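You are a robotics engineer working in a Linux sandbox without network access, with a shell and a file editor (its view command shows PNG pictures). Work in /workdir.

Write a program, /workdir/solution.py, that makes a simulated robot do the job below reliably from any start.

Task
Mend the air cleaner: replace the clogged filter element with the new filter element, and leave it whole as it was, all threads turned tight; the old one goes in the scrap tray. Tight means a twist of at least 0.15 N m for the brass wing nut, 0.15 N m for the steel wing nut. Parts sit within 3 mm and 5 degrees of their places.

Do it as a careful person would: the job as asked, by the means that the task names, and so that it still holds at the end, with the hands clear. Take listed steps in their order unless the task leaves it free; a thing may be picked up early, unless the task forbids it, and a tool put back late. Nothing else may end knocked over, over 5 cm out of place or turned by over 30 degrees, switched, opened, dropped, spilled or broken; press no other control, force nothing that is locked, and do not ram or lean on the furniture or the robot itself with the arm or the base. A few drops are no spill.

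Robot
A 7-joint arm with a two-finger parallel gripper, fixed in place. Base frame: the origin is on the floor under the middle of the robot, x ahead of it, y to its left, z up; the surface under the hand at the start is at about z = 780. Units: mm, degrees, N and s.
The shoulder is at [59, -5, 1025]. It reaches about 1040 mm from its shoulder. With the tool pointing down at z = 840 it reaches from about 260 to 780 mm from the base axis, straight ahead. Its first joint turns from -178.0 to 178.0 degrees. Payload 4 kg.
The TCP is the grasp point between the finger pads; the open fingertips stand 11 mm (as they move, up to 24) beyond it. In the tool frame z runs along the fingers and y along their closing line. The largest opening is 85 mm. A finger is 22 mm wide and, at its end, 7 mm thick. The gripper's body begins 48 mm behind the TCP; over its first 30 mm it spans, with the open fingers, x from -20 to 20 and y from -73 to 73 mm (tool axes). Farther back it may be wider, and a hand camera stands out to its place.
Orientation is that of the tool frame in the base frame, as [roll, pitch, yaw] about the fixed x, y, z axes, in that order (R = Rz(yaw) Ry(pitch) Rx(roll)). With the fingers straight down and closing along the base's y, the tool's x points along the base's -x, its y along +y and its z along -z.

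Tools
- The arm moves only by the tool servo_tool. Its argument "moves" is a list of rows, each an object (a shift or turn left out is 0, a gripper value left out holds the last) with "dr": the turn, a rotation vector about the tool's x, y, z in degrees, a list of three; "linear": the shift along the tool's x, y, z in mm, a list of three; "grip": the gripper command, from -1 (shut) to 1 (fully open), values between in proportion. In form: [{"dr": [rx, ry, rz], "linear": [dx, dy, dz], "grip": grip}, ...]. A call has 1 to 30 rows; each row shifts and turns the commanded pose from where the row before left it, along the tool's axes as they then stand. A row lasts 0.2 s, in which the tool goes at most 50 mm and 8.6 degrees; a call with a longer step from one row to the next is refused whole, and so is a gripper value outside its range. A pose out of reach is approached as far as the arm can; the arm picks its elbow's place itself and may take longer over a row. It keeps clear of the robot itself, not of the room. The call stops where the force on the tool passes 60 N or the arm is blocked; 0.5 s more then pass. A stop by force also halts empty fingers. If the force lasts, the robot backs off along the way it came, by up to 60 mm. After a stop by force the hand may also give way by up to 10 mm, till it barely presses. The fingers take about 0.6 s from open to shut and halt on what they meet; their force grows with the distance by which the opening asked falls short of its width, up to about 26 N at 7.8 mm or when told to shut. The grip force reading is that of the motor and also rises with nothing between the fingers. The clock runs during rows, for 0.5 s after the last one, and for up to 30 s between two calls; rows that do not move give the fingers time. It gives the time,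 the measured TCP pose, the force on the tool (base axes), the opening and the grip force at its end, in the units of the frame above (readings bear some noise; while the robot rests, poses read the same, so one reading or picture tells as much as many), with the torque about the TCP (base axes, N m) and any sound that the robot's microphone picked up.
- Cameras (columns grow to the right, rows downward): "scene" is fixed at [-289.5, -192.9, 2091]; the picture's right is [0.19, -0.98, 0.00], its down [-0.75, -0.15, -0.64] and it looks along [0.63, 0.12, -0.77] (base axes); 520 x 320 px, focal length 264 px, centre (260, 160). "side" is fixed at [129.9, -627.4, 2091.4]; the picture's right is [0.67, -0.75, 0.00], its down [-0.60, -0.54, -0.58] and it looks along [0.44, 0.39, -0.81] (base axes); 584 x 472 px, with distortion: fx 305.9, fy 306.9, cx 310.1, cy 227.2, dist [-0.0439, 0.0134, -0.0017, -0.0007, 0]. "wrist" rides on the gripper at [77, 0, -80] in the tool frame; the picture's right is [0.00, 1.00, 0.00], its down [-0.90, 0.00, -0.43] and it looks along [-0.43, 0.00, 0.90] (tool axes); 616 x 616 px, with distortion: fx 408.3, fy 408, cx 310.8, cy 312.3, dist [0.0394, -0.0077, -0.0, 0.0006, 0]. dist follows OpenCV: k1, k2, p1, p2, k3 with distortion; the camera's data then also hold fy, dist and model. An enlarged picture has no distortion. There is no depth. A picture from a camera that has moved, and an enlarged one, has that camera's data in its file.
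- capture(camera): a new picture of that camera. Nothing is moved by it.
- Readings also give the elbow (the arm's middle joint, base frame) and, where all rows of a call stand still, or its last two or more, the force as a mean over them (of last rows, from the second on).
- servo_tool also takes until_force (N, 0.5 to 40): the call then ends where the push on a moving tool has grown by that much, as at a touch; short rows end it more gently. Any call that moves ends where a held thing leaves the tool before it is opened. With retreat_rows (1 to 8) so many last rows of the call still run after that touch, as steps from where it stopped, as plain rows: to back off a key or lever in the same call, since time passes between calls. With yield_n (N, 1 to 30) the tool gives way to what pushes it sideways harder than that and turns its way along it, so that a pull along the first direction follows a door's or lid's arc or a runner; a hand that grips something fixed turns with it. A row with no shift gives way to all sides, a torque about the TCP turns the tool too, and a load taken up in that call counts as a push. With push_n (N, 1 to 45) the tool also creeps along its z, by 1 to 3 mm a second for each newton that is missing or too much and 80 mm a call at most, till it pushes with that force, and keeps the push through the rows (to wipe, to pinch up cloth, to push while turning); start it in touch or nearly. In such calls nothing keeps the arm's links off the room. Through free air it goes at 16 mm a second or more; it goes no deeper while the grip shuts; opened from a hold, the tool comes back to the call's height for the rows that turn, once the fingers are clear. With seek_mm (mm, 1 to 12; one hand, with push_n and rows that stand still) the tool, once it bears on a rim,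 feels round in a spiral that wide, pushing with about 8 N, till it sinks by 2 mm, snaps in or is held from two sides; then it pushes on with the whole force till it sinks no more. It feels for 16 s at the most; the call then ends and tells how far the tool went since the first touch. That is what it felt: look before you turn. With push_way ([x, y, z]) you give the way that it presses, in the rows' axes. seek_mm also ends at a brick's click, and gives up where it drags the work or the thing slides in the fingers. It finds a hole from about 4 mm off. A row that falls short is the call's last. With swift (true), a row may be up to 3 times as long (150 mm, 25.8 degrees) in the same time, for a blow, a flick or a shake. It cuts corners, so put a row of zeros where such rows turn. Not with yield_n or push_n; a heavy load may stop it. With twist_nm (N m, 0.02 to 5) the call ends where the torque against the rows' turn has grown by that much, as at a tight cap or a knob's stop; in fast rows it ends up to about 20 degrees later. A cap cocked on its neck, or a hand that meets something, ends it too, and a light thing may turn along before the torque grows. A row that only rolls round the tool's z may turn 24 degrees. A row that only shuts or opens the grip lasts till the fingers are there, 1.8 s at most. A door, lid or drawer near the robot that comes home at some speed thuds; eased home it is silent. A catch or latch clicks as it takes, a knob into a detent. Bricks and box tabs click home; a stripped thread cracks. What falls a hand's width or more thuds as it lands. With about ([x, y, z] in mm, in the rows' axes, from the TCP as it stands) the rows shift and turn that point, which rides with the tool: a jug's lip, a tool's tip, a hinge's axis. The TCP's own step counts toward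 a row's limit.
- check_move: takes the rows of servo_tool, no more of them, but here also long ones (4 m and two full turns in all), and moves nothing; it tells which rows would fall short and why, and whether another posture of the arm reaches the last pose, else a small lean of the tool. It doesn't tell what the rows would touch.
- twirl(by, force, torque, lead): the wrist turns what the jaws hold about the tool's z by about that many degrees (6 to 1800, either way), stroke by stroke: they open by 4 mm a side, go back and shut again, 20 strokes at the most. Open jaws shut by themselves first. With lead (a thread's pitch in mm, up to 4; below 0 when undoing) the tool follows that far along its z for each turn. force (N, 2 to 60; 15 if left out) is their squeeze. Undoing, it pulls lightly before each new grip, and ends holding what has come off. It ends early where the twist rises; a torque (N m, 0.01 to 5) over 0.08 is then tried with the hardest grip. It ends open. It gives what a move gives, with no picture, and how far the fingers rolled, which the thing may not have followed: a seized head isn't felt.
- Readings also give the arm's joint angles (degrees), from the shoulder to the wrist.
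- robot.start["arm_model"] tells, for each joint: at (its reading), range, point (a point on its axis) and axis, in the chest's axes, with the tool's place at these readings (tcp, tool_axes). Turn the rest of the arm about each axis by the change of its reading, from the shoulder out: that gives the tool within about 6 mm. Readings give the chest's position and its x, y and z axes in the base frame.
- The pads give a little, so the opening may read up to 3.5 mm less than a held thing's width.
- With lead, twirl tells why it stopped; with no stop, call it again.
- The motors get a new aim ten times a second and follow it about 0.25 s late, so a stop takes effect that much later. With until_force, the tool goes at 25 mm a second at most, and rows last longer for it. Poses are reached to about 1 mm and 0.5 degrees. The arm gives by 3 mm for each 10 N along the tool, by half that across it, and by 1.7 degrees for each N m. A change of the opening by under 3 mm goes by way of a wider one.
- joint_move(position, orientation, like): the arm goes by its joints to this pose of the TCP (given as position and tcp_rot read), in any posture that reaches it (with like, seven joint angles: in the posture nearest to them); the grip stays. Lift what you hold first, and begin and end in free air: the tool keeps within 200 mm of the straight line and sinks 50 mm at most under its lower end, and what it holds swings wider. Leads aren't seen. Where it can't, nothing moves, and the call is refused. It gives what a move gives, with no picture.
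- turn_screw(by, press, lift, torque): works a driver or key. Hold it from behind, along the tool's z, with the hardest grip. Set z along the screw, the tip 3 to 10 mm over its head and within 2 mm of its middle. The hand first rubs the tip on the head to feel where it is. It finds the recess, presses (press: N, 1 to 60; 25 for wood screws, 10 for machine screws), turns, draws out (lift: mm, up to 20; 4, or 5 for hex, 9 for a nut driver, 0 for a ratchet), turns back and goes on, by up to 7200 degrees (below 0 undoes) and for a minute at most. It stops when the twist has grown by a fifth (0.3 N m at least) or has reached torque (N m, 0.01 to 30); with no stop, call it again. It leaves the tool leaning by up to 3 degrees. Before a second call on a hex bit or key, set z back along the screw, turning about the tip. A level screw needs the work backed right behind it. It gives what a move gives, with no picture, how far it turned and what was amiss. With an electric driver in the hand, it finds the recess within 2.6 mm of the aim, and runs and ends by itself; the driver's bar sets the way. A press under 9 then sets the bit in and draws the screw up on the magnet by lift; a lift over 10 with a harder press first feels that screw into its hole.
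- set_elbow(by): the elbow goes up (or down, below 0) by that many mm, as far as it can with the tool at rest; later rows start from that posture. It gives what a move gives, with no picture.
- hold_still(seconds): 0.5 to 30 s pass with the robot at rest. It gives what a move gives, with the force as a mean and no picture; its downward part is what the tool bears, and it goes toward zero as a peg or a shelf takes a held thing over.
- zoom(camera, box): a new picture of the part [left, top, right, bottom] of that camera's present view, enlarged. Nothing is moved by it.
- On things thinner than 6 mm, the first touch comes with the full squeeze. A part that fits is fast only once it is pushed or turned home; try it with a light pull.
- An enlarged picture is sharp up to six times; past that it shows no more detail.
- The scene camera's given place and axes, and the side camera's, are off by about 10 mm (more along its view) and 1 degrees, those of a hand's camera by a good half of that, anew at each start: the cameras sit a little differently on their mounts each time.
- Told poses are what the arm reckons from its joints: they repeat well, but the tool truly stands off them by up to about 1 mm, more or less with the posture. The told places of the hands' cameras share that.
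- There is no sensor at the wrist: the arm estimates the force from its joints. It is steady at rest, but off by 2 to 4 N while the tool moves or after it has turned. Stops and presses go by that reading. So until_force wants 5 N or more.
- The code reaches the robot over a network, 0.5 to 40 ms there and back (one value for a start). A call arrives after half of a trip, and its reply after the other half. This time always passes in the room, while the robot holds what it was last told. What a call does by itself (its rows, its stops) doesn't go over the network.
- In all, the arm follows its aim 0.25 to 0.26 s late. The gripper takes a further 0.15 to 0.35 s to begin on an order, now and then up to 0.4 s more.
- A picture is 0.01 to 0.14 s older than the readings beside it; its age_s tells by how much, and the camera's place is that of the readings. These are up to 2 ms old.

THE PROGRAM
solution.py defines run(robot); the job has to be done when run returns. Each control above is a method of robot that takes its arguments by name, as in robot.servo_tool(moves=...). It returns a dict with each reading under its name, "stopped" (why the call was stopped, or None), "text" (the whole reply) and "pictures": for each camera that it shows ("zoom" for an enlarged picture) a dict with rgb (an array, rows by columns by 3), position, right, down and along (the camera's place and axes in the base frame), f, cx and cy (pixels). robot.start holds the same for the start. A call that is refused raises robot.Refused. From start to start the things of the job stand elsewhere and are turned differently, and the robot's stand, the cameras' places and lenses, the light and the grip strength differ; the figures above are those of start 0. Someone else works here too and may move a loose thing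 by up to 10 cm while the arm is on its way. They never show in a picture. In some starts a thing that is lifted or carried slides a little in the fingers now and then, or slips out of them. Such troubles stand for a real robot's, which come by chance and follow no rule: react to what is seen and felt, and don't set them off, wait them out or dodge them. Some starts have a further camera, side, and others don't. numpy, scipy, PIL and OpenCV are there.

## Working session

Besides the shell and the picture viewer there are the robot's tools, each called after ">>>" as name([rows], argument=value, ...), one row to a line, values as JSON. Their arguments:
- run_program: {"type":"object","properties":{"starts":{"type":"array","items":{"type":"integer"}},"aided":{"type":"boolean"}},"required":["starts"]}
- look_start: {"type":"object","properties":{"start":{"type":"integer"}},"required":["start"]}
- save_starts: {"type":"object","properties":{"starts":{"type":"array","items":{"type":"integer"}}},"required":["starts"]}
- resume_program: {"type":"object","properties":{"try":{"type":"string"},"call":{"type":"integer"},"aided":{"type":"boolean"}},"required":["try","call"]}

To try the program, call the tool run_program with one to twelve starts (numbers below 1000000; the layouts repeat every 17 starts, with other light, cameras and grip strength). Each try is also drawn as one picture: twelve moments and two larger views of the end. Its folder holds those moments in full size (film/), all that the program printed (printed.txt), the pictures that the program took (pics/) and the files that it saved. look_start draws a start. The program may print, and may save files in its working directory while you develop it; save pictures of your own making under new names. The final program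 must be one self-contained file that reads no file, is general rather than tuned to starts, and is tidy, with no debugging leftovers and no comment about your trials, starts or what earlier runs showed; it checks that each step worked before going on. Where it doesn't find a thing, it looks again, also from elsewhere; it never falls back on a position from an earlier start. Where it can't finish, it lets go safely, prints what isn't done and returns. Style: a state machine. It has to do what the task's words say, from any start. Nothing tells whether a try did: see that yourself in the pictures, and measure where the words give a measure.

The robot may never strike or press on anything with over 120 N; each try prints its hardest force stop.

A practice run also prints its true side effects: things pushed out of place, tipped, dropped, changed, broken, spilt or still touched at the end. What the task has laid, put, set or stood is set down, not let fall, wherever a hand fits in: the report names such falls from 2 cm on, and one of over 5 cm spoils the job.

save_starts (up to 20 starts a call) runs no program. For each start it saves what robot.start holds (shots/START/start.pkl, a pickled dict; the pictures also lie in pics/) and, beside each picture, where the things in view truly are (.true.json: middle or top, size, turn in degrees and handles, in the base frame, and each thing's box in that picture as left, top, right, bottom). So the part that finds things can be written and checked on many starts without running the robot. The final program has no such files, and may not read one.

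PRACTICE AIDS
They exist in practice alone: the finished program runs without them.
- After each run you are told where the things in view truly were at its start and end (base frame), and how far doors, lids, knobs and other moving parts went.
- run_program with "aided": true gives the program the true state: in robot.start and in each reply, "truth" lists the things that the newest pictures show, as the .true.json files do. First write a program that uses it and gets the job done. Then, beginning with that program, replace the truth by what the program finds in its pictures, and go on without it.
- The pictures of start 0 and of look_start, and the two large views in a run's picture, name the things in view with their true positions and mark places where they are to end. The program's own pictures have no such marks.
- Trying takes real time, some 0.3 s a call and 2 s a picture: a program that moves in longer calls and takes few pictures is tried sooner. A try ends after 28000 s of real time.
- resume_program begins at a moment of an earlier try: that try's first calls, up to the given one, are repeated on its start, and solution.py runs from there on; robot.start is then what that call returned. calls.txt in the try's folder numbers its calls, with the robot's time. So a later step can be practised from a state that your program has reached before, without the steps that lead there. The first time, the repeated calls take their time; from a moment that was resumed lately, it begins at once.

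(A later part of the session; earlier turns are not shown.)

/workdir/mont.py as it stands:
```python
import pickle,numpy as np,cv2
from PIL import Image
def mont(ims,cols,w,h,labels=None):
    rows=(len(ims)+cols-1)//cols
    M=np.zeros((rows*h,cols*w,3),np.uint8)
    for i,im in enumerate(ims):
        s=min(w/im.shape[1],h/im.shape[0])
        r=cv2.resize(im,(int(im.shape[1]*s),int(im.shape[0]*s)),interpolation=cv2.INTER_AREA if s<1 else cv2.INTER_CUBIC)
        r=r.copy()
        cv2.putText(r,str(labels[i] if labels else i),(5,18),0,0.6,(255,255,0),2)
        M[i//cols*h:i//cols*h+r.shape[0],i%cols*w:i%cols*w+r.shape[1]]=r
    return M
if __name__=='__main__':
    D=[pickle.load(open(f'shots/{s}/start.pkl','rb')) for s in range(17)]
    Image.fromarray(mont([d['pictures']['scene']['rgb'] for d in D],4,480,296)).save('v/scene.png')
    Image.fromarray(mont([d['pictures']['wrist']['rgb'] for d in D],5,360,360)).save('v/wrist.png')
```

View /workdir/v/scene.png

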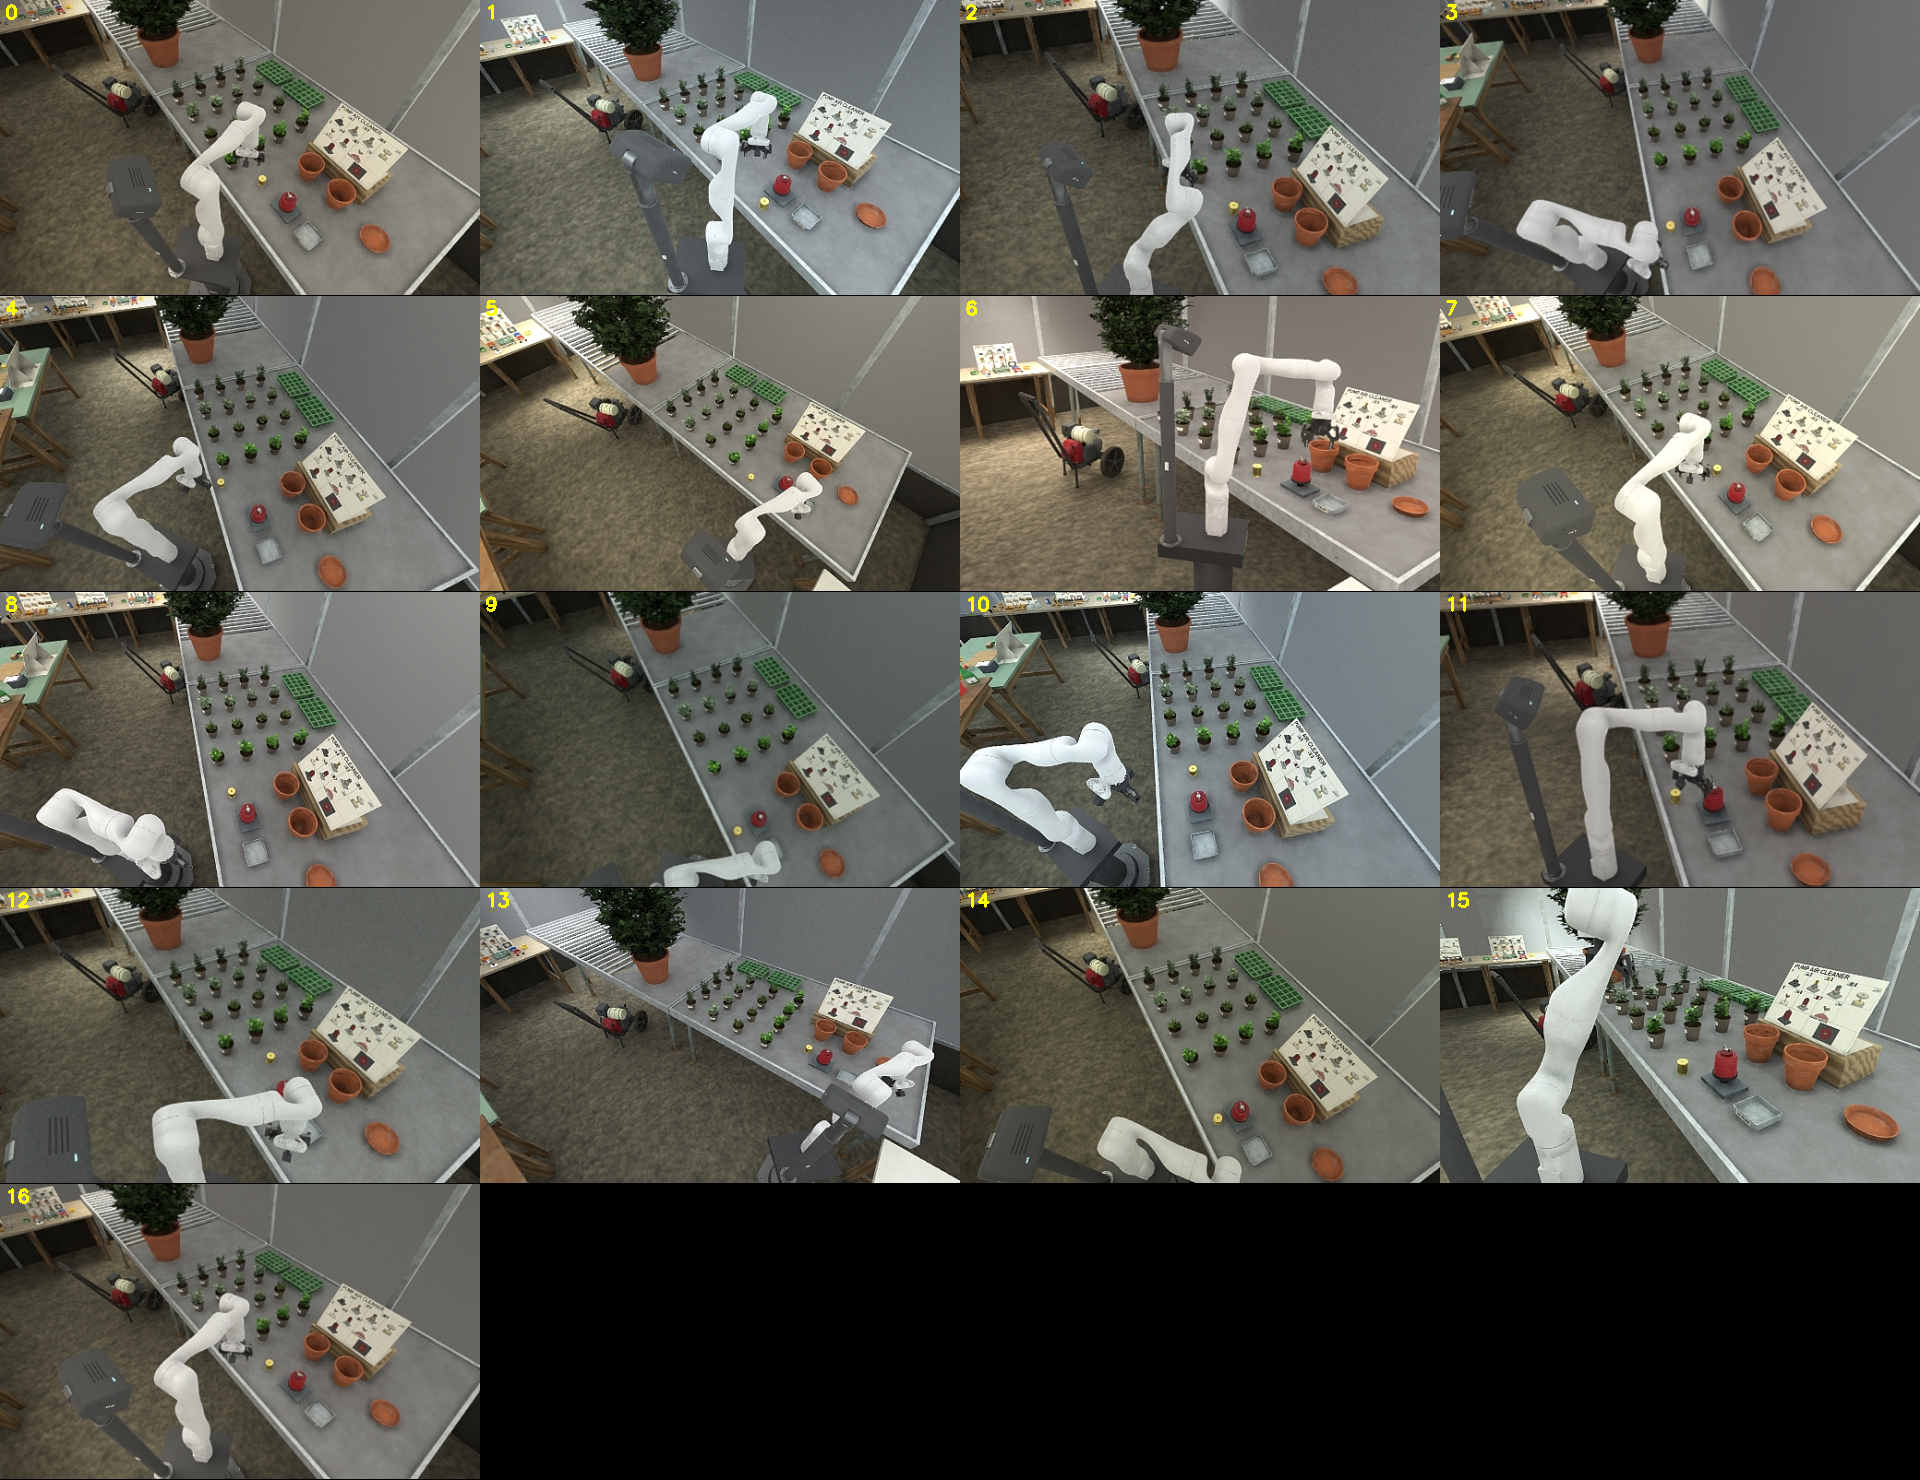

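View /workdir/v/wrist.png

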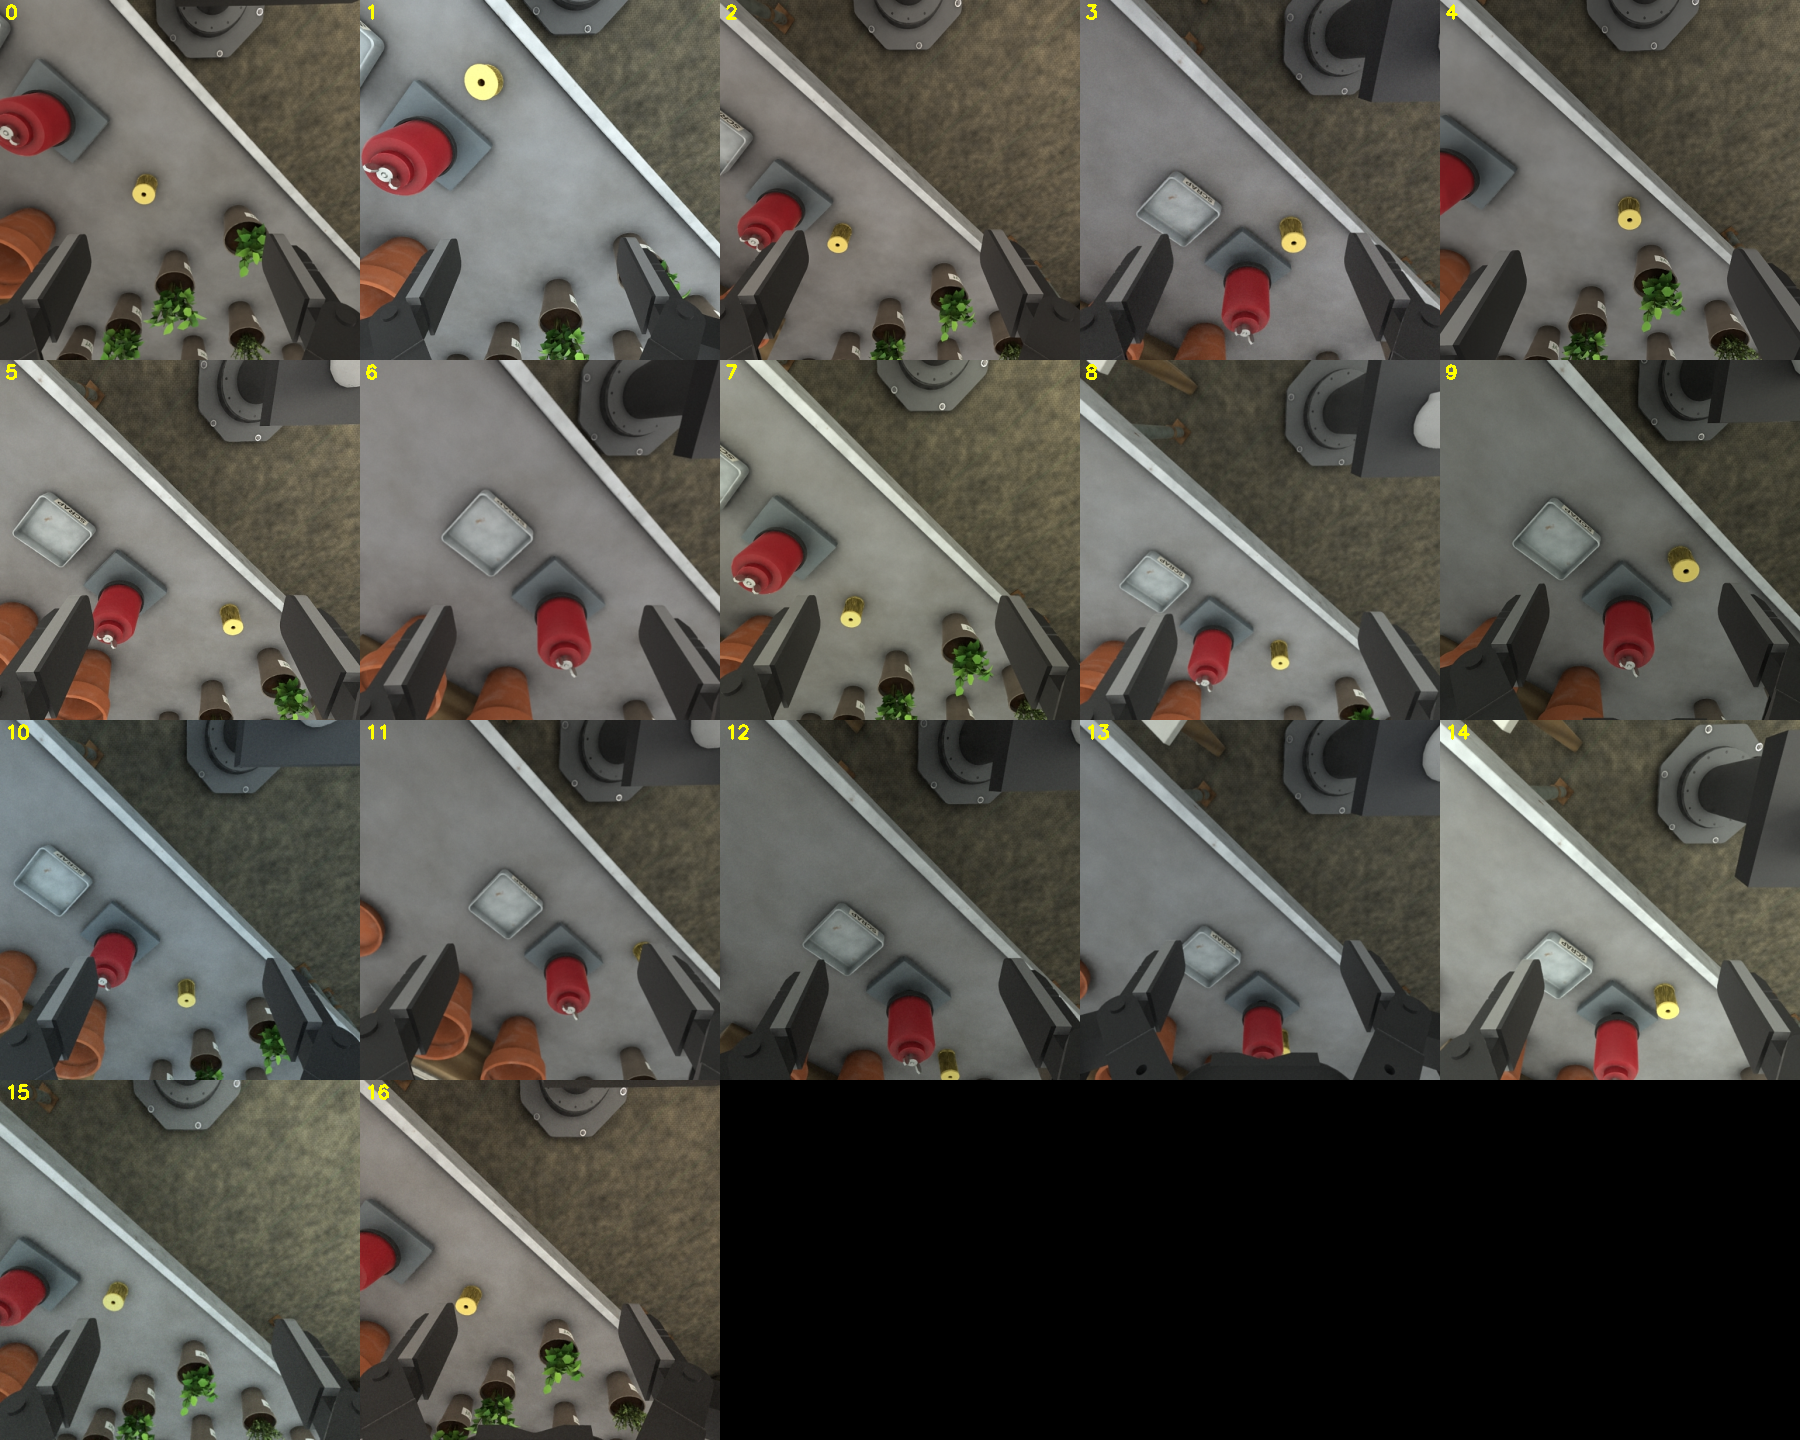

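```bash
cd /workdir; cat > lib.py <<'E'
import numpy as np, cv2, pickle
from scipy.spatial.transform import Rotation as Rot
from PIL import Image

def rot_of(r): return Rot.from_euler('xyz', r['tcp_rot'], degrees=True).as_matrix()
def down(yaw, tilt=0.0):
    """tool x along heading yaw"""
    return Rot.from_euler('z', yaw, degrees=True).as_matrix() @ np.diag([1., -1, -1]) @ Rot.from_euler('y', tilt, degrees=True).as_matrix()
def project(pic, P):
    P=np.atleast_2d(P)-pic['position']
    x=P@pic['right']; y=P@pic['down']; z=P@pic['along']
    x=x/z;y=y/z
    d=pic.get('dist')
    if d is not None:
        k1,k2,p1,p2,k3=d; r2=x*x+y*y; k=1+k1*r2+k2*r2**2+k3*r2**3
        x,y=x*k+2*p1*x*y+p2*(r2+2*x*x), y*k+p1*(r2+2*y*y)+2*p2*x*y
    return np.stack([pic['cx']+pic['f']*x, pic['cy']+pic.get('fy',pic['f'])*y],-1)
class Arm:
    def __init__(s, robot):
        s.robot=robot; s.r=robot.start; s.grip=1.0; s.n=0
    @property
    def p(s): return np.array(s.r['position'],float)
    @property
    def R(s): return rot_of(s.r)
    def call(s,name,**k):
        s.r=getattr(s.robot,name)(**k)
        r=s.r
        print(name,{a:b for a,b in k.items() if a!='moves'},len(k.get('moves',[])),'\n   ',r['text'].replace('\n',' | '))
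        return r
    def rows(s,p,R,step=40,turn=8,grip=None):
        p0,R0=s.p,s.R
        rv=Rot.from_matrix(R0.T@R).as_rotvec(degrees=True)
        n=int(max(1,np.ceil(np.linalg.norm(p-p0)/step),np.ceil(np.linalg.norm(rv)/turn)))
        rows=[];Rc=R0
        for i in range(n):
            row={'linear':(Rc.T@(p-p0)/n).tolist(),'dr':(rv/n).tolist()}
            if grip is not None: row['grip']=grip
            rows.append(row)
            Rc=Rc@Rot.from_rotvec(rv/n,degrees=True).as_matrix()
        return rows
    def go(s,p,R=None,step=40,turn=8,grip=None,**k):
        R=s.R if R is None else R
        rows=s.rows(np.array(p,float),R,step,turn,grip)
        for i in range(0,len(rows),30):
            s.call('servo_tool',moves=rows[i:i+30],**k)
        return s.r
    def snap(s,name,cam='wrist',box=None):
        r=s.robot.capture(camera=cam) if box is None else s.robot.zoom(camera=cam,box=[int(b) for b in box])
        pic=r['pictures'][cam if box is None else 'zoom']
        Image.fromarray(pic['rgb']).save(name+'.png'); pickle.dump(r,open(name+'.pkl','wb'))
        return pic
    def zoomat(s,name,P,half,cam='wrist'):
        pic=s.robot.capture(camera=cam)['pictures'][cam]
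        u,v=project(pic,np.array(P,float))[0]
        return s.snap(name,cam,[u-half,v-half,u+half,v+half])
E
cat > mk.sh <<'E'
#!/bin/bash
cat lib.py $1 > solution.py
E
chmod +x mk.sh
cat > e1.py <<'E'
def run(robot):
    a=Arm(robot)
    C=np.array([354,-353,0.])
    a.snap('board_side','side',[375,240,495,410])
    a.go([354,-353,1050],down(135))
    print(a.r.keys(), a.r['pictures'].keys())
    a.snap('a')
    a.zoomat('az',[354,-353,935],80)
    a.go([354,-353,990],down(135))
    a.snap('b')
    a.zoomat('bz',[354,-353,935],80)
    a.go([354,-353,1100],down(135))
    a.go([430,-430,1150],down(135,-25))
    a.snap('c')
    a.go([430,-430,1150],down(135,25))
    a.snap('d')
E
./mk.sh e1.py
```

```text
(no output)
```

>>> run_program(starts=[0], aided=true)

```text
start 0: the program ran to its end; ended at 9 s after 14 calls; force stops 0; side effects: none; picture: runs/002_start0/film.png
truly, at the start (base frame, mm): new filter element middle [504.0, -196.0, 807.0], turned -98.0 degrees; red cover middle [354.0, -353.0, 885.0], turned -135.0 degrees; steel wing nut middle [354.0, -353.0, 942.0], turned -135.0 degrees; air scrap top [212.0, -481.0, 784.0], turned -135.0 degrees; pot of mint middle [585.0, 14.0, 871.0], turned -129.0 degrees; air cleaner housing middle [354.0, -353.0, 861.0], turned -135.0 degrees
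truly, at the end (base frame, mm): new filter element middle [504.0, -196.0, 807.0], turned -98.0 degrees; red cover middle [354.0, -353.0, 885.0], turned -135.0 degrees; steel wing nut middle [354.0, -353.0, 942.0], turned -135.0 degrees; air scrap top [212.0, -481.0, 784.0], turned -135.0 degrees; clay plant pot middle [615.0, -474.0, 850.0], turned -135.0 degrees; clay plant pot middle [453.0, -636.0, 850.0], turned -135.0 degrees; air cleaner housing middle [354.0, -353.0, 861.0], turned -135.0 degrees; leaflet middle [699.0, -699.0, 1043.0], turned -135.0 degrees; scrap tray middle [212.0, -481.0, 795.0], turned -135.0 degrees
int angles: [-33.0, 21.7, 26.0, 80.5, -9.4, 80.0, -166.0] | elbow: [189.1, -91.1, 1414.9] | joints allow a turn about the tool's z of: [10.0, -360.0] | chest position: [0.1, -0.1, 1024.8] | chest axes: [[1.0, -0.0001, 0.0], [0.0001, 1.0, 0.0], [0.0, 0.0, 1.0]]
dict_keys(['stopped', 'text', 'time', 'position', 'tcp_rot', 'wrist_force', 'moment', 'finger_gap', 'finger_force', 'joint angles', 'elbow', "joints allow a turn about the tool's z of", 'chest position', 'chest axes', 'truth', 'pictures']) dict_keys([])
servo_tool {} 2 
    time: 3.9 | position: [355.3, -353.3, 990.2] | tcp_rot: [180.0, -0.1, 135.0] | wrist_force: [-2.1, 2.6, -0.7] | moment: [-0.19, -0.14, -0.04] | finger_gap: 85.1 | finger_force: 0.0 | joint angles: [-32.8, 24.2, 25.9, 88.1, -10.9, 70.2, -164.6] | elbow: [203.8, -100.1, 1407.0] | joints allow a turn about the tool's z of: [60.0, -360.0] | chest position: [0.1, -0.1, 1024.8] | chest axes: [[1.0, 0.0, 0.0], [0.0, 1.0, 0.0], [0.0, 0.0, 1.0]]
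servo_tool {} 3 
    time: 5.5 | position: [353.2, -352.5, 1100.7] | tcp_rot: [-179.9, 0.1, 135.1] | wrist_force: [-2.7, -0.3, -0.9] | moment: [0.17, -0.19, -0.14] | finger_gap: 85.1 | finger_force: 0.0 | joint angles: [-33.8, 20.5, 25.5, 72.6, -8.6, 88.7, -166.9] | elbow: [180.9, -88.0, 1417.9] | joints allow a turn about the tool's z of: [10.0, -360.0] | chest position: [0.1, -0.1, 1024.8] | chest axes: [[1.0, 0.0, 0.0], [0.0, 1.0, 0.0], [0.0, 0.0, 1.0]]
servo_tool {} 4 
    time: 7.0 | position: [429.7, -430.6, 1149.7] | tcp_rot: [179.7, 24.9, 134.9] | wrist_force: [-4.6, 1.7, -0.6] | moment: [-0.08, -0.39, 0.1] | finger_gap: 85.1 | finger_force: 0.0 | joint angles: [-33.5, 17.5, 25.7, 73.0, -13.7, 66.9, -165.8] | elbow: [163.9, -75.9, 1425.0] | joints allow a turn about the tool's z of: [10.0, -360.0] | chest position: [0.1, -0.1, 1024.8] | chest axes: [[1.0, 0.0, 0.0], [0.0, 1.0, 0.0], [0.0, 0.0, 1.0]]
servo_tool {} 7 
    time: 8.9 | position: [430.2, -429.9, 1150.1] | tcp_rot: [179.9, -1.9, 135.0] | wrist_force: [-4.0, 0.4, -1.2] | moment: [0.19, -0.31, -0.17] | finger_gap: 85.1 | finger_force: 0.1 | joint angles: [-45.5, 44.0, 19.4, 21.6, -14.7, 117.3, -171.6] | elbow: [262.1, -213.0, 1326.2] | out of reach, approached as far as the arm can: row 5 (row 5: joint 6 at its end (1 is at the shoulder); short by 0.0 mm and 7.0 degrees) | joints allow a turn about the tool's z of: [0.0, -350.0] | chest position: [0.1, -0.1, 1024.8] | chest axes: [[1.0, 0.0, 0.0], [0.0, 1.0, 0.0], [0.0, 0.0, 1.0]]
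```

```bash
cd /workdir; ls -R runs/002_start0 | head -60; cat runs/002_start0/calls.txt | cut -c1-200
```

```text
runs/002_start0:
a.pkl
a.png
az.pkl
az.png
b.pkl
b.png
board_side.pkl
board_side.png
bz.pkl
bz.png
c.pkl
c.png
calls.txt
d.pkl
d.png
film
film.png
pics
printed.txt
solution.py

runs/002_start0/film:
00_0s.png
01_0s.png
02_0s.png
03_6s.png
04_6s.png
05_6s.png
06_6s.png
07_6s.png
08_6s.png
09_9s.png
10_9s.png
11_9s.png

runs/002_start0/pics:
000_scene.json
000_scene.png
000_side.json
000_side.png
000_wrist.json
000_wrist.png
001_zoom.json
001_zoom.png
003_wrist.json
003_wrist.png
004_wrist.json
004_wrist.png
005_zoom.json
005_zoom.png
007_wrist.json
007_wrist.png
008_wrist.json
008_wrist.png
009_zoom.json
009_zoom.png
013_wrist.json
013_wrist.png
015_wrist.json
1 0.1 s zoom
2 2.4 s servo_tool
3 2.4 s capture
4 2.7 s capture
5 2.7 s zoom
6 3.9 s servo_tool
7 3.9 s capture
8 4.2 s capture
9 4.2 s zoom
10 5.5 s servo_tool
11 7.0 s servo_tool
12 7.0 s capture
13 8.9 s servo_tool
14 9.0 s capture
```

```bash
cd /workdir; cat > m.py <<'E'
import sys,numpy as np
from mont import mont
from PIL import Image
cols=int(sys.argv[1]); w=int(sys.argv[2]); fs=sys.argv[3:]
ims=[np.array(Image.open(f).convert('RGB')) for f in fs]
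print([i.shape for i in ims])
h=int(w*max(i.shape[0]/i.shape[1] for i in ims)); h=min(h,w)
Image.fromarray(mont(ims,cols,w,h,[f.split('/')[-1][:-4] for f in fs])).save('v/m.png')
E
cd /workdir; R=runs/002_start0; python3 m.py 3 600 $R/{a,az,b,bz,d,board_side}.png
```

```text
[(616, 616, 3), (616, 616, 3), (616, 616, 3), (616, 616, 3), (616, 616, 3), (475, 584, 3)]
```

View /workdir/v/m.png

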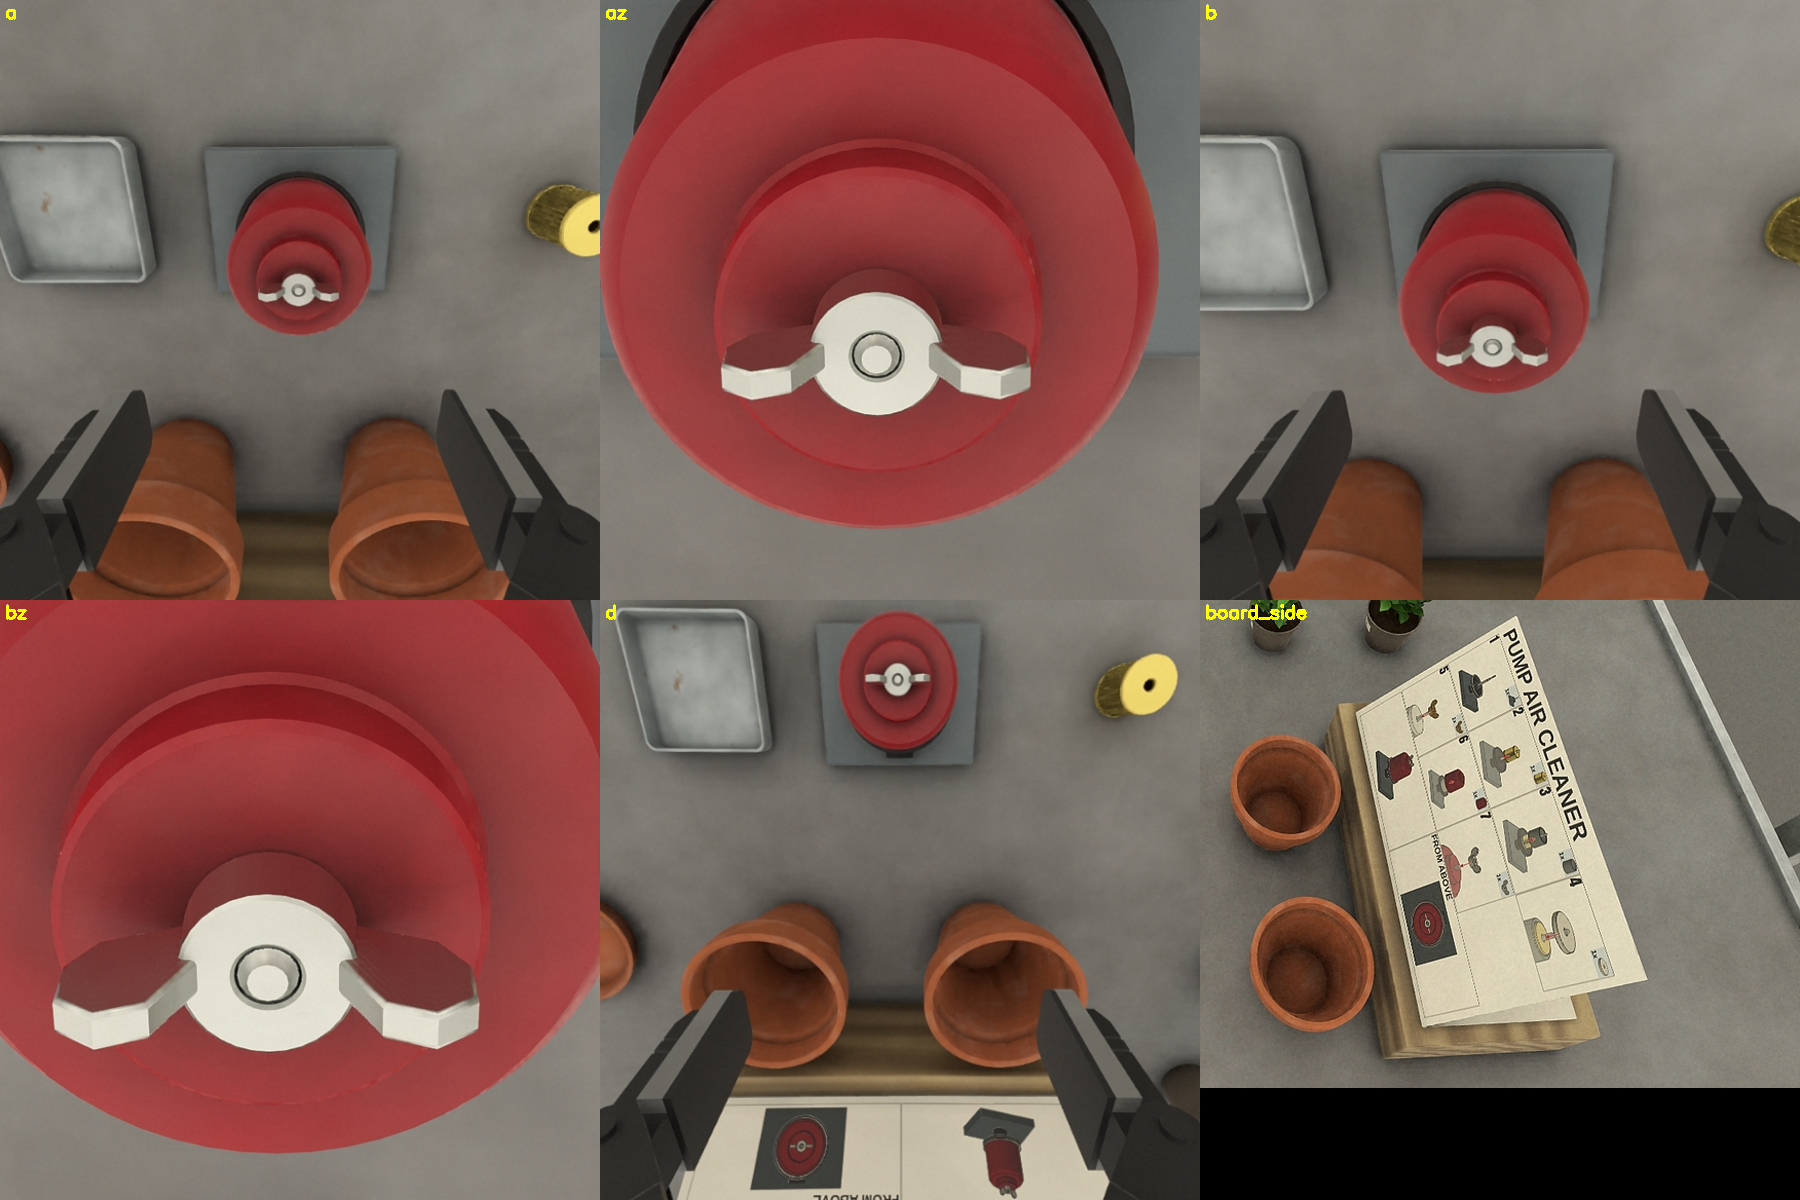

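```bash
cd /workdir; cat > e1.py <<'E'
def run(robot):
    a=Arm(robot)
    a.go([400,-400,1150],down(135))
    a.go([450,-450,1150],down(135,-20))
    a.snap('c')
    a.go([450,-450,1200],down(135,-45))
    pic=a.snap('d')
    a.go([450,-450,1200],down(135,20))
    a.snap('e')
    import pprint; pprint.pprint(a.r['truth'])
E
cat > e1.py <<'E'
def run(robot):
    a=Arm(robot)
    a.go([400,-400,1150],down(135))
    for t in (20,45):
        a.go([450,-450,1180],down(135,t))
        a.snap('d%d'%t)
    a.go([450,-450,1180],down(135,0))
    for t in (-20,-45):
        a.go([450,-450,1180],down(135,t))
        a.snap('d%d'%t)
E
python3 -c "
import pickle
r=pickle.load(open('runs/002_start0/c.pkl','rb'));print(r['pictures']['wrist']['along'],r['truth'])
r=pickle.load(open('runs/002_start0/d.pkl','rb'));print(r['pictures']['wrist']['along'],r['truth'])
"; cat runs/002_start0/printed.txt | head -5
```

```text
[ 0.5468 -0.5441 -0.6365] [{'name': 'new filter element', 'centre': [504.0, -196.0, 807.0], 'size': [46.0, 46.0, 55.0], 'yaw': -98.0, 'tilt': 0, 'foot_top_z': [780.0, 835.0]}, {'name': 'red cover', 'centre': [354.0, -353.0, 885.0], 'size': [86.0, 86.0, 94.0], 'yaw': -135.0, 'tilt': 0, 'foot_top_z': [838.0, 932.0]}, {'name': 'steel wing nut', 'centre': [354.0, -353.0, 942.0], 'size': [40.0, 18.0, 20.0], 'yaw': -135.0, 'tilt': 0, 'foot_top_z': [932.0, 952.0]}, {'name': 'air scrap', 'top': [212.0, -481.0, 784.0], 'size': [109.0, 109.0], 'yaw': -135.0}, {'name': 'clay plant pot', 'centre': [615.0, -474.0, 850.0], 'size': [155.0, 155.0, 140.0], 'yaw': -135.0, 'tilt': 0, 'foot_top_z': [780.0, 920.0]}, {'name': 'clay plant pot', 'centre': [453.0, -636.0, 850.0], 'size': [155.0, 155.0, 140.0], 'yaw': -135.0, 'tilt': 0, 'foot_top_z': [780.0, 920.0]}, {'name': 'air cleaner housing',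 'centre': [354.0, -353.0, 861.0], 'size': [150.0, 120.0, 163.0], 'yaw': -135.0, 'tilt': 0, 'foot_top_z': [780.0, 943.0]}, {'name': 'leaflet', 'centre': [699.0, -699.0, 1043.0], 'size': [420.0, 193.0, 265.0], 'yaw': -135.0, 'tilt': 0, 'foot_top_z': [910.0, 1175.0]}, {'name': 'scrap tray', 'centre': [212.0, -481.0, 795.0], 'size': [115.0, 115.0, 30.0], 'yaw': -135.0, 'tilt': 0, 'foot_top_z': [780.0, 810.0]}]
[ 0.2841 -0.2817 -0.9165] [{'name': 'new filter element', 'centre': [504.0, -196.0, 807.0], 'size': [46.0, 46.0, 55.0], 'yaw': -98.0, 'tilt': 0, 'foot_top_z': [780.0, 835.0]}, {'name': 'red cover', 'centre': [354.0, -353.0, 885.0], 'size': [86.0, 86.0, 94.0], 'yaw': -135.0, 'tilt': 0, 'foot_top_z': [838.0, 932.0]}, {'name': 'steel wing nut', 'centre': [354.0, -353.0, 942.0], 'size': [40.0, 18.0, 20.0], 'yaw': -135.0, 'tilt': 0, 'foot_top_z': [932.0, 952.0]}, {'name': 'air scrap', 'top': [212.0, -481.0, 784.0], 'size': [109.0, 109.0], 'yaw': -135.0}, {'name': 'clay plant pot', 'centre': [615.0, -474.0, 850.0], 'size': [155.0, 155.0, 140.0], 'yaw': -135.0, 'tilt': 0, 'foot_top_z': [780.0, 920.0]}, {'name': 'clay plant pot', 'centre': [453.0, -636.0, 850.0], 'size': [155.0, 155.0, 140.0], 'yaw': -135.0, 'tilt': 0, 'foot_top_z': [780.0, 920.0]}, {'name': 'air cleaner housing', 'centre': [354.0, -353.0, 861.0], 'size': [150.0, 120.0, 163.0], 'yaw': -135.0, 'tilt': 0, 'foot_top_z': [780.0, 943.0]}, {'name': 'leaflet', 'centre': [699.0, -699.0, 1043.0], 'size': [420.0, 193.0, 265.0], 'yaw': -135.0, 'tilt': 0, 'foot_top_z': [910.0, 1175.0]}, {'name': 'scrap tray', 'centre': [212.0, -481.0, 795.0], 'size': [115.0, 115.0, 30.0], 'yaw': -135.0, 'tilt': 0, 'foot_top_z': [780.0, 810.0]}]
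servo_tool {} 7 
    time: 2.4 | position: [353.0, -353.0, 1049.5] | tcp_rot: [-179.9, -0.1, 134.9] | wrist_force: [-0.4, -0.2, 0.0] | moment: [0.24, 0.22, -0.09] | finger_gap: 85.1 | finger_force: 0.0 | joint angles: [-33.0, 21.7, 26.0, 80.5, -9.4, 80.0, -166.0] | elbow: [189.1, -91.1, 1414.9] | joints allow a turn about the tool's z of: [10.0, -360.0] | chest position: [0.1, -0.1, 1024.8] | chest axes: [[1.0, -0.0001, 0.0], [0.0001, 1.0, 0.0], [0.0, 0.0, 1.0]]
dict_keys(['stopped', 'text', 'time', 'position', 'tcp_rot', 'wrist_force', 'moment', 'finger_gap', 'finger_force', 'joint angles', 'elbow', "joints allow a turn about the tool's z of", 'chest position', 'chest axes', 'truth', 'pictures']) dict_keys([])
servo_tool {} 2 
    time: 3.9 | position: [355.3, -353.3, 990.2] | tcp_rot: [180.0, -0.1, 135.0] | wrist_force: [-2.1, 2.6, -0.7] | moment: [-0.19, -0.14, -0.04] | finger_gap: 85.1 | finger_force: 0.0 | joint angles: [-32.8, 24.2, 25.9, 88.1, -10.9, 70.2, -164.6] | elbow: [203.8, -100.1, 1407.0] | joints allow a turn about the tool's z of: [60.0, -360.0] | chest position: [0.1, -0.1, 1024.8] | chest axes: [[1.0, 0.0, 0.0], [0.0, 1.0, 0.0], [0.0, 0.0, 1.0]]
```

```bash
cd /workdir; cat > e1.py <<'E'
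def run(robot):
    a=Arm(robot)
    a.go([400,-400,1150],down(135))
    a.go([430,-430,1250],down(135,-35))
    pic=a.snap('d')
    for i,(u,v) in enumerate([(0,0),(1,0),(0,1),(1,1)]):
        c=project(pic,np.array([699,-699,1043.]))[0]
        h=210
        a.snap('z%d'%i,'wrist',[c[0]-h+u*h,c[1]-150+v*130,c[0]+u*h,c[1]+20+v*130])
E
./mk.sh e1.py
```

```text
(no output)
```

>>> run_program(starts=[0], aided=true)

```text
start 0: the program ran to its end; ended at 6 s after 7 calls; force stops 0; side effects: none; picture: runs/003_start0/film.png
truly, at the start (base frame, mm): new filter element middle [504.0, -196.0, 807.0], turned -98.0 degrees; red cover middle [354.0, -353.0, 885.0], turned -135.0 degrees; steel wing nut middle [354.0, -353.0, 942.0], turned -135.0 degrees; air scrap top [212.0, -481.0, 784.0], turned -135.0 degrees; pot of mint middle [585.0, 14.0, 871.0], turned -129.0 degrees; air cleaner housing middle [354.0, -353.0, 861.0], turned -135.0 degrees
truly, at the end (base frame, mm): new filter element middle [504.0, -196.0, 807.0], turned -98.0 degrees; red cover middle [354.0, -353.0, 885.0], turned -135.0 degrees; steel wing nut middle [354.0, -353.0, 942.0], turned -135.0 degrees; air scrap top [212.0, -481.0, 784.0], turned -135.0 degrees; clay plant pot middle [615.0, -474.0, 850.0], turned -135.0 degrees; clay plant pot middle [453.0, -636.0, 850.0], turned -135.0 degrees
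servo_tool {} 8 
    time: 2.9 | position: [400.4, -399.4, 1150.4] | tcp_rot: [180.0, -0.1, 135.3] | wrist_force: [-2.8, 0.7, 0.3] | moment: [0.04, -0.23, -0.09] | finger_gap: 85.1 | finger_force: 0.0 | joint angles: [-38.6, 32.3, 26.6, 44.9, -14.3, 105.3, -166.9] | elbow: [234.1, -146.1, 1378.9] | joints allow a turn about the tool's z of: [10.0, -360.0] | chest position: [0.1, -0.1, 1024.8] | chest axes: [[1.0, 0.0, 0.0], [0.0, 1.0, 0.0], [0.0, 0.0, 1.0]]
servo_tool {} 5 
    time: 4.6 | position: [429.4, -429.8, 1251.3] | tcp_rot: [179.9, 35.1, 134.6] | wrist_force: [-3.4, 2.4, -1.4] | moment: [-0.14, -0.21, 0.1] | finger_gap: 85.1 | finger_force: 0.2 | joint angles: [-31.0, 11.5, 27.7, 67.2, -12.7, 68.1, -167.8] | elbow: [131.0, -49.7, 1437.0] | joints allow a turn about the tool's z of: [10.0, -350.0] | chest position: [0.1, -0.1, 1024.8] | chest axes: [[1.0, 0.0, 0.0], [0.0, 1.0, 0.0], [0.0, 0.0, 1.0]]
```

```bash
cd /workdir; R=runs/003_start0; python3 -c "
from PIL import Image
R='$R/'
M=Image.new('RGB',(1240,1240))
for i,(u,v) in enumerate([(0,0),(1,0),(0,1),(1,1)]):
    im=Image.open(R+'z%d.png'%i); print(im.size); M.paste(im,(u*616,v*616))
M.rotate(180).save('v/m.png')
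"
```

```text
(616, 616)
(616, 616)
(616, 616)
(616, 616)
```

View /workdir/v/m.png

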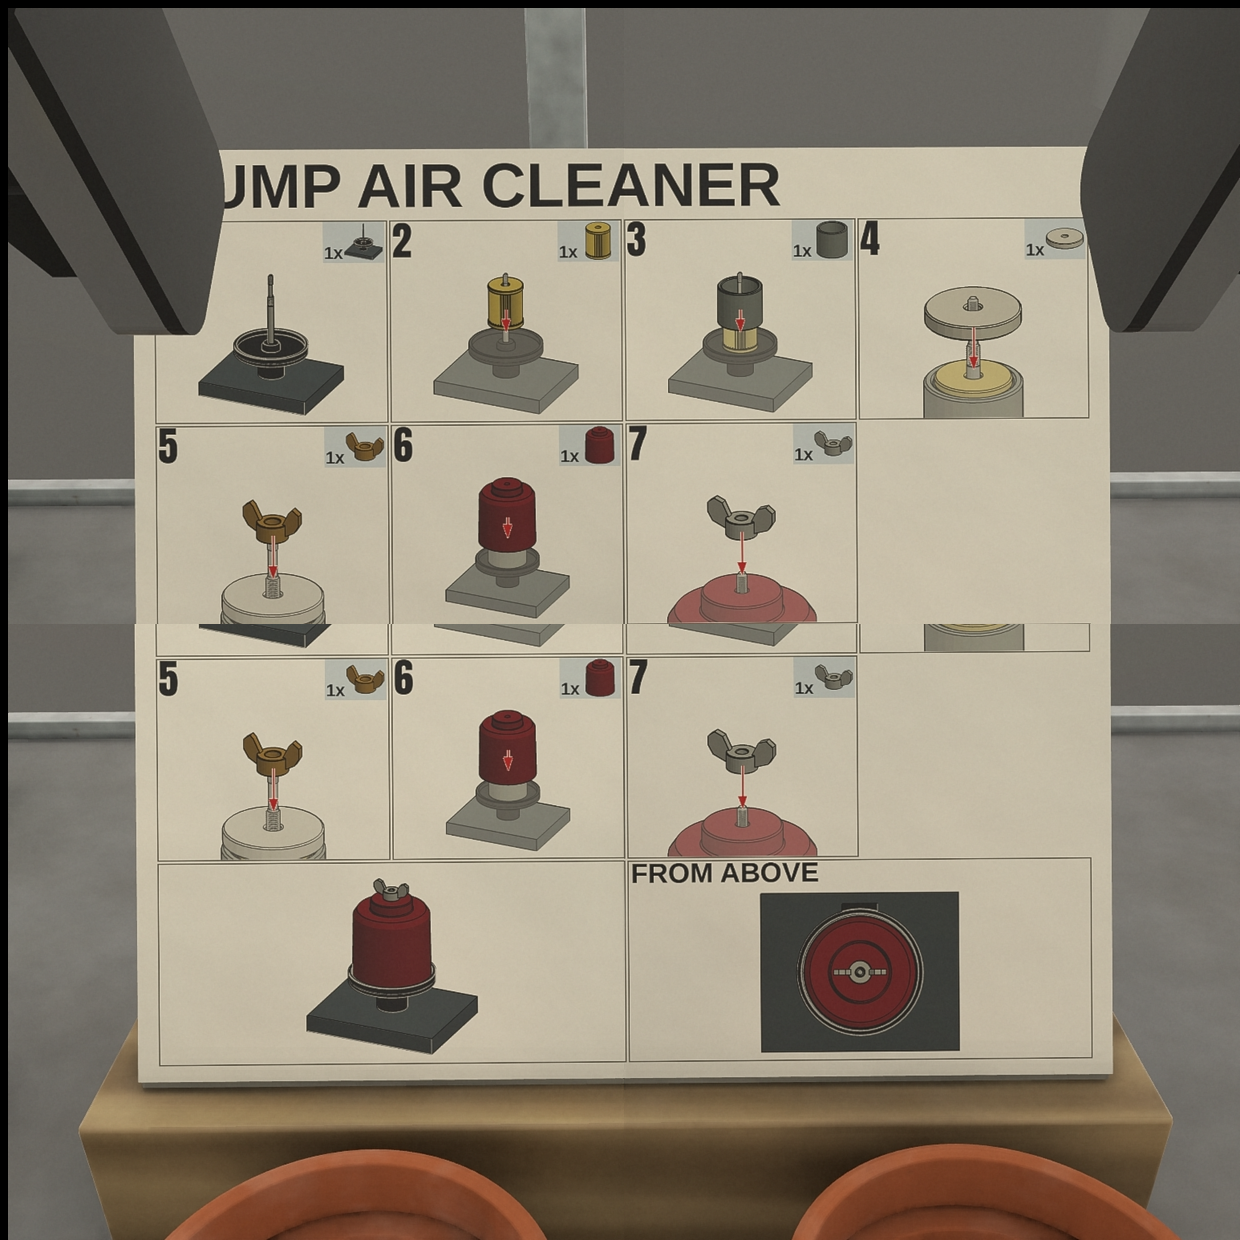

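```bash
cd /workdir; cat > e1.py <<'E'
def run(robot):
    a=Arm(robot)
    a.go([354,-353,1000],down(135))
    def s(rows,tag,**k):
        r=robot.servo_tool(moves=rows,**k); a.r=r
        print(tag,r['time'],r['position'],r['tcp_rot'],r['wrist_force'],r['moment'],r['finger_gap'],r['finger_force'],r['joint angles'][6],r['stopped'])
    for i in range(3): s([{}],'still')
    for i in range(6): s([{'linear':[0.3,0,0]}],'x.3')
    for i in range(6): s([{'linear':[-0.3,0,0]}],'x-.3')
    for i in range(3): s([{'linear':[0,1,0]}],'y1')
    for i in range(3): s([{'linear':[0,-1,0]}],'y-1')
    for i in range(3): s([{'linear':[0,0,5]}],'z5')
    for i in range(3): s([{'linear':[0,0,-5]}],'z-5')
    for i in range(3): s([{'linear':[0,0,-40]}],'z-40')
    for i in range(3): s([{'linear':[0,0,40]}],'z40')
    for i in range(4): s([{'dr':[0,0,-15]}]*3,'r-45')
    for i in range(4): s([{'dr':[0,0,15]}]*3,'r45')
    for g in (0.5,0,-0.5,-1,1): s([{'grip':g}],'g%g'%g)
    print(a.r['text'])
E
./mk.sh e1.py
```

```text
(no output)
```

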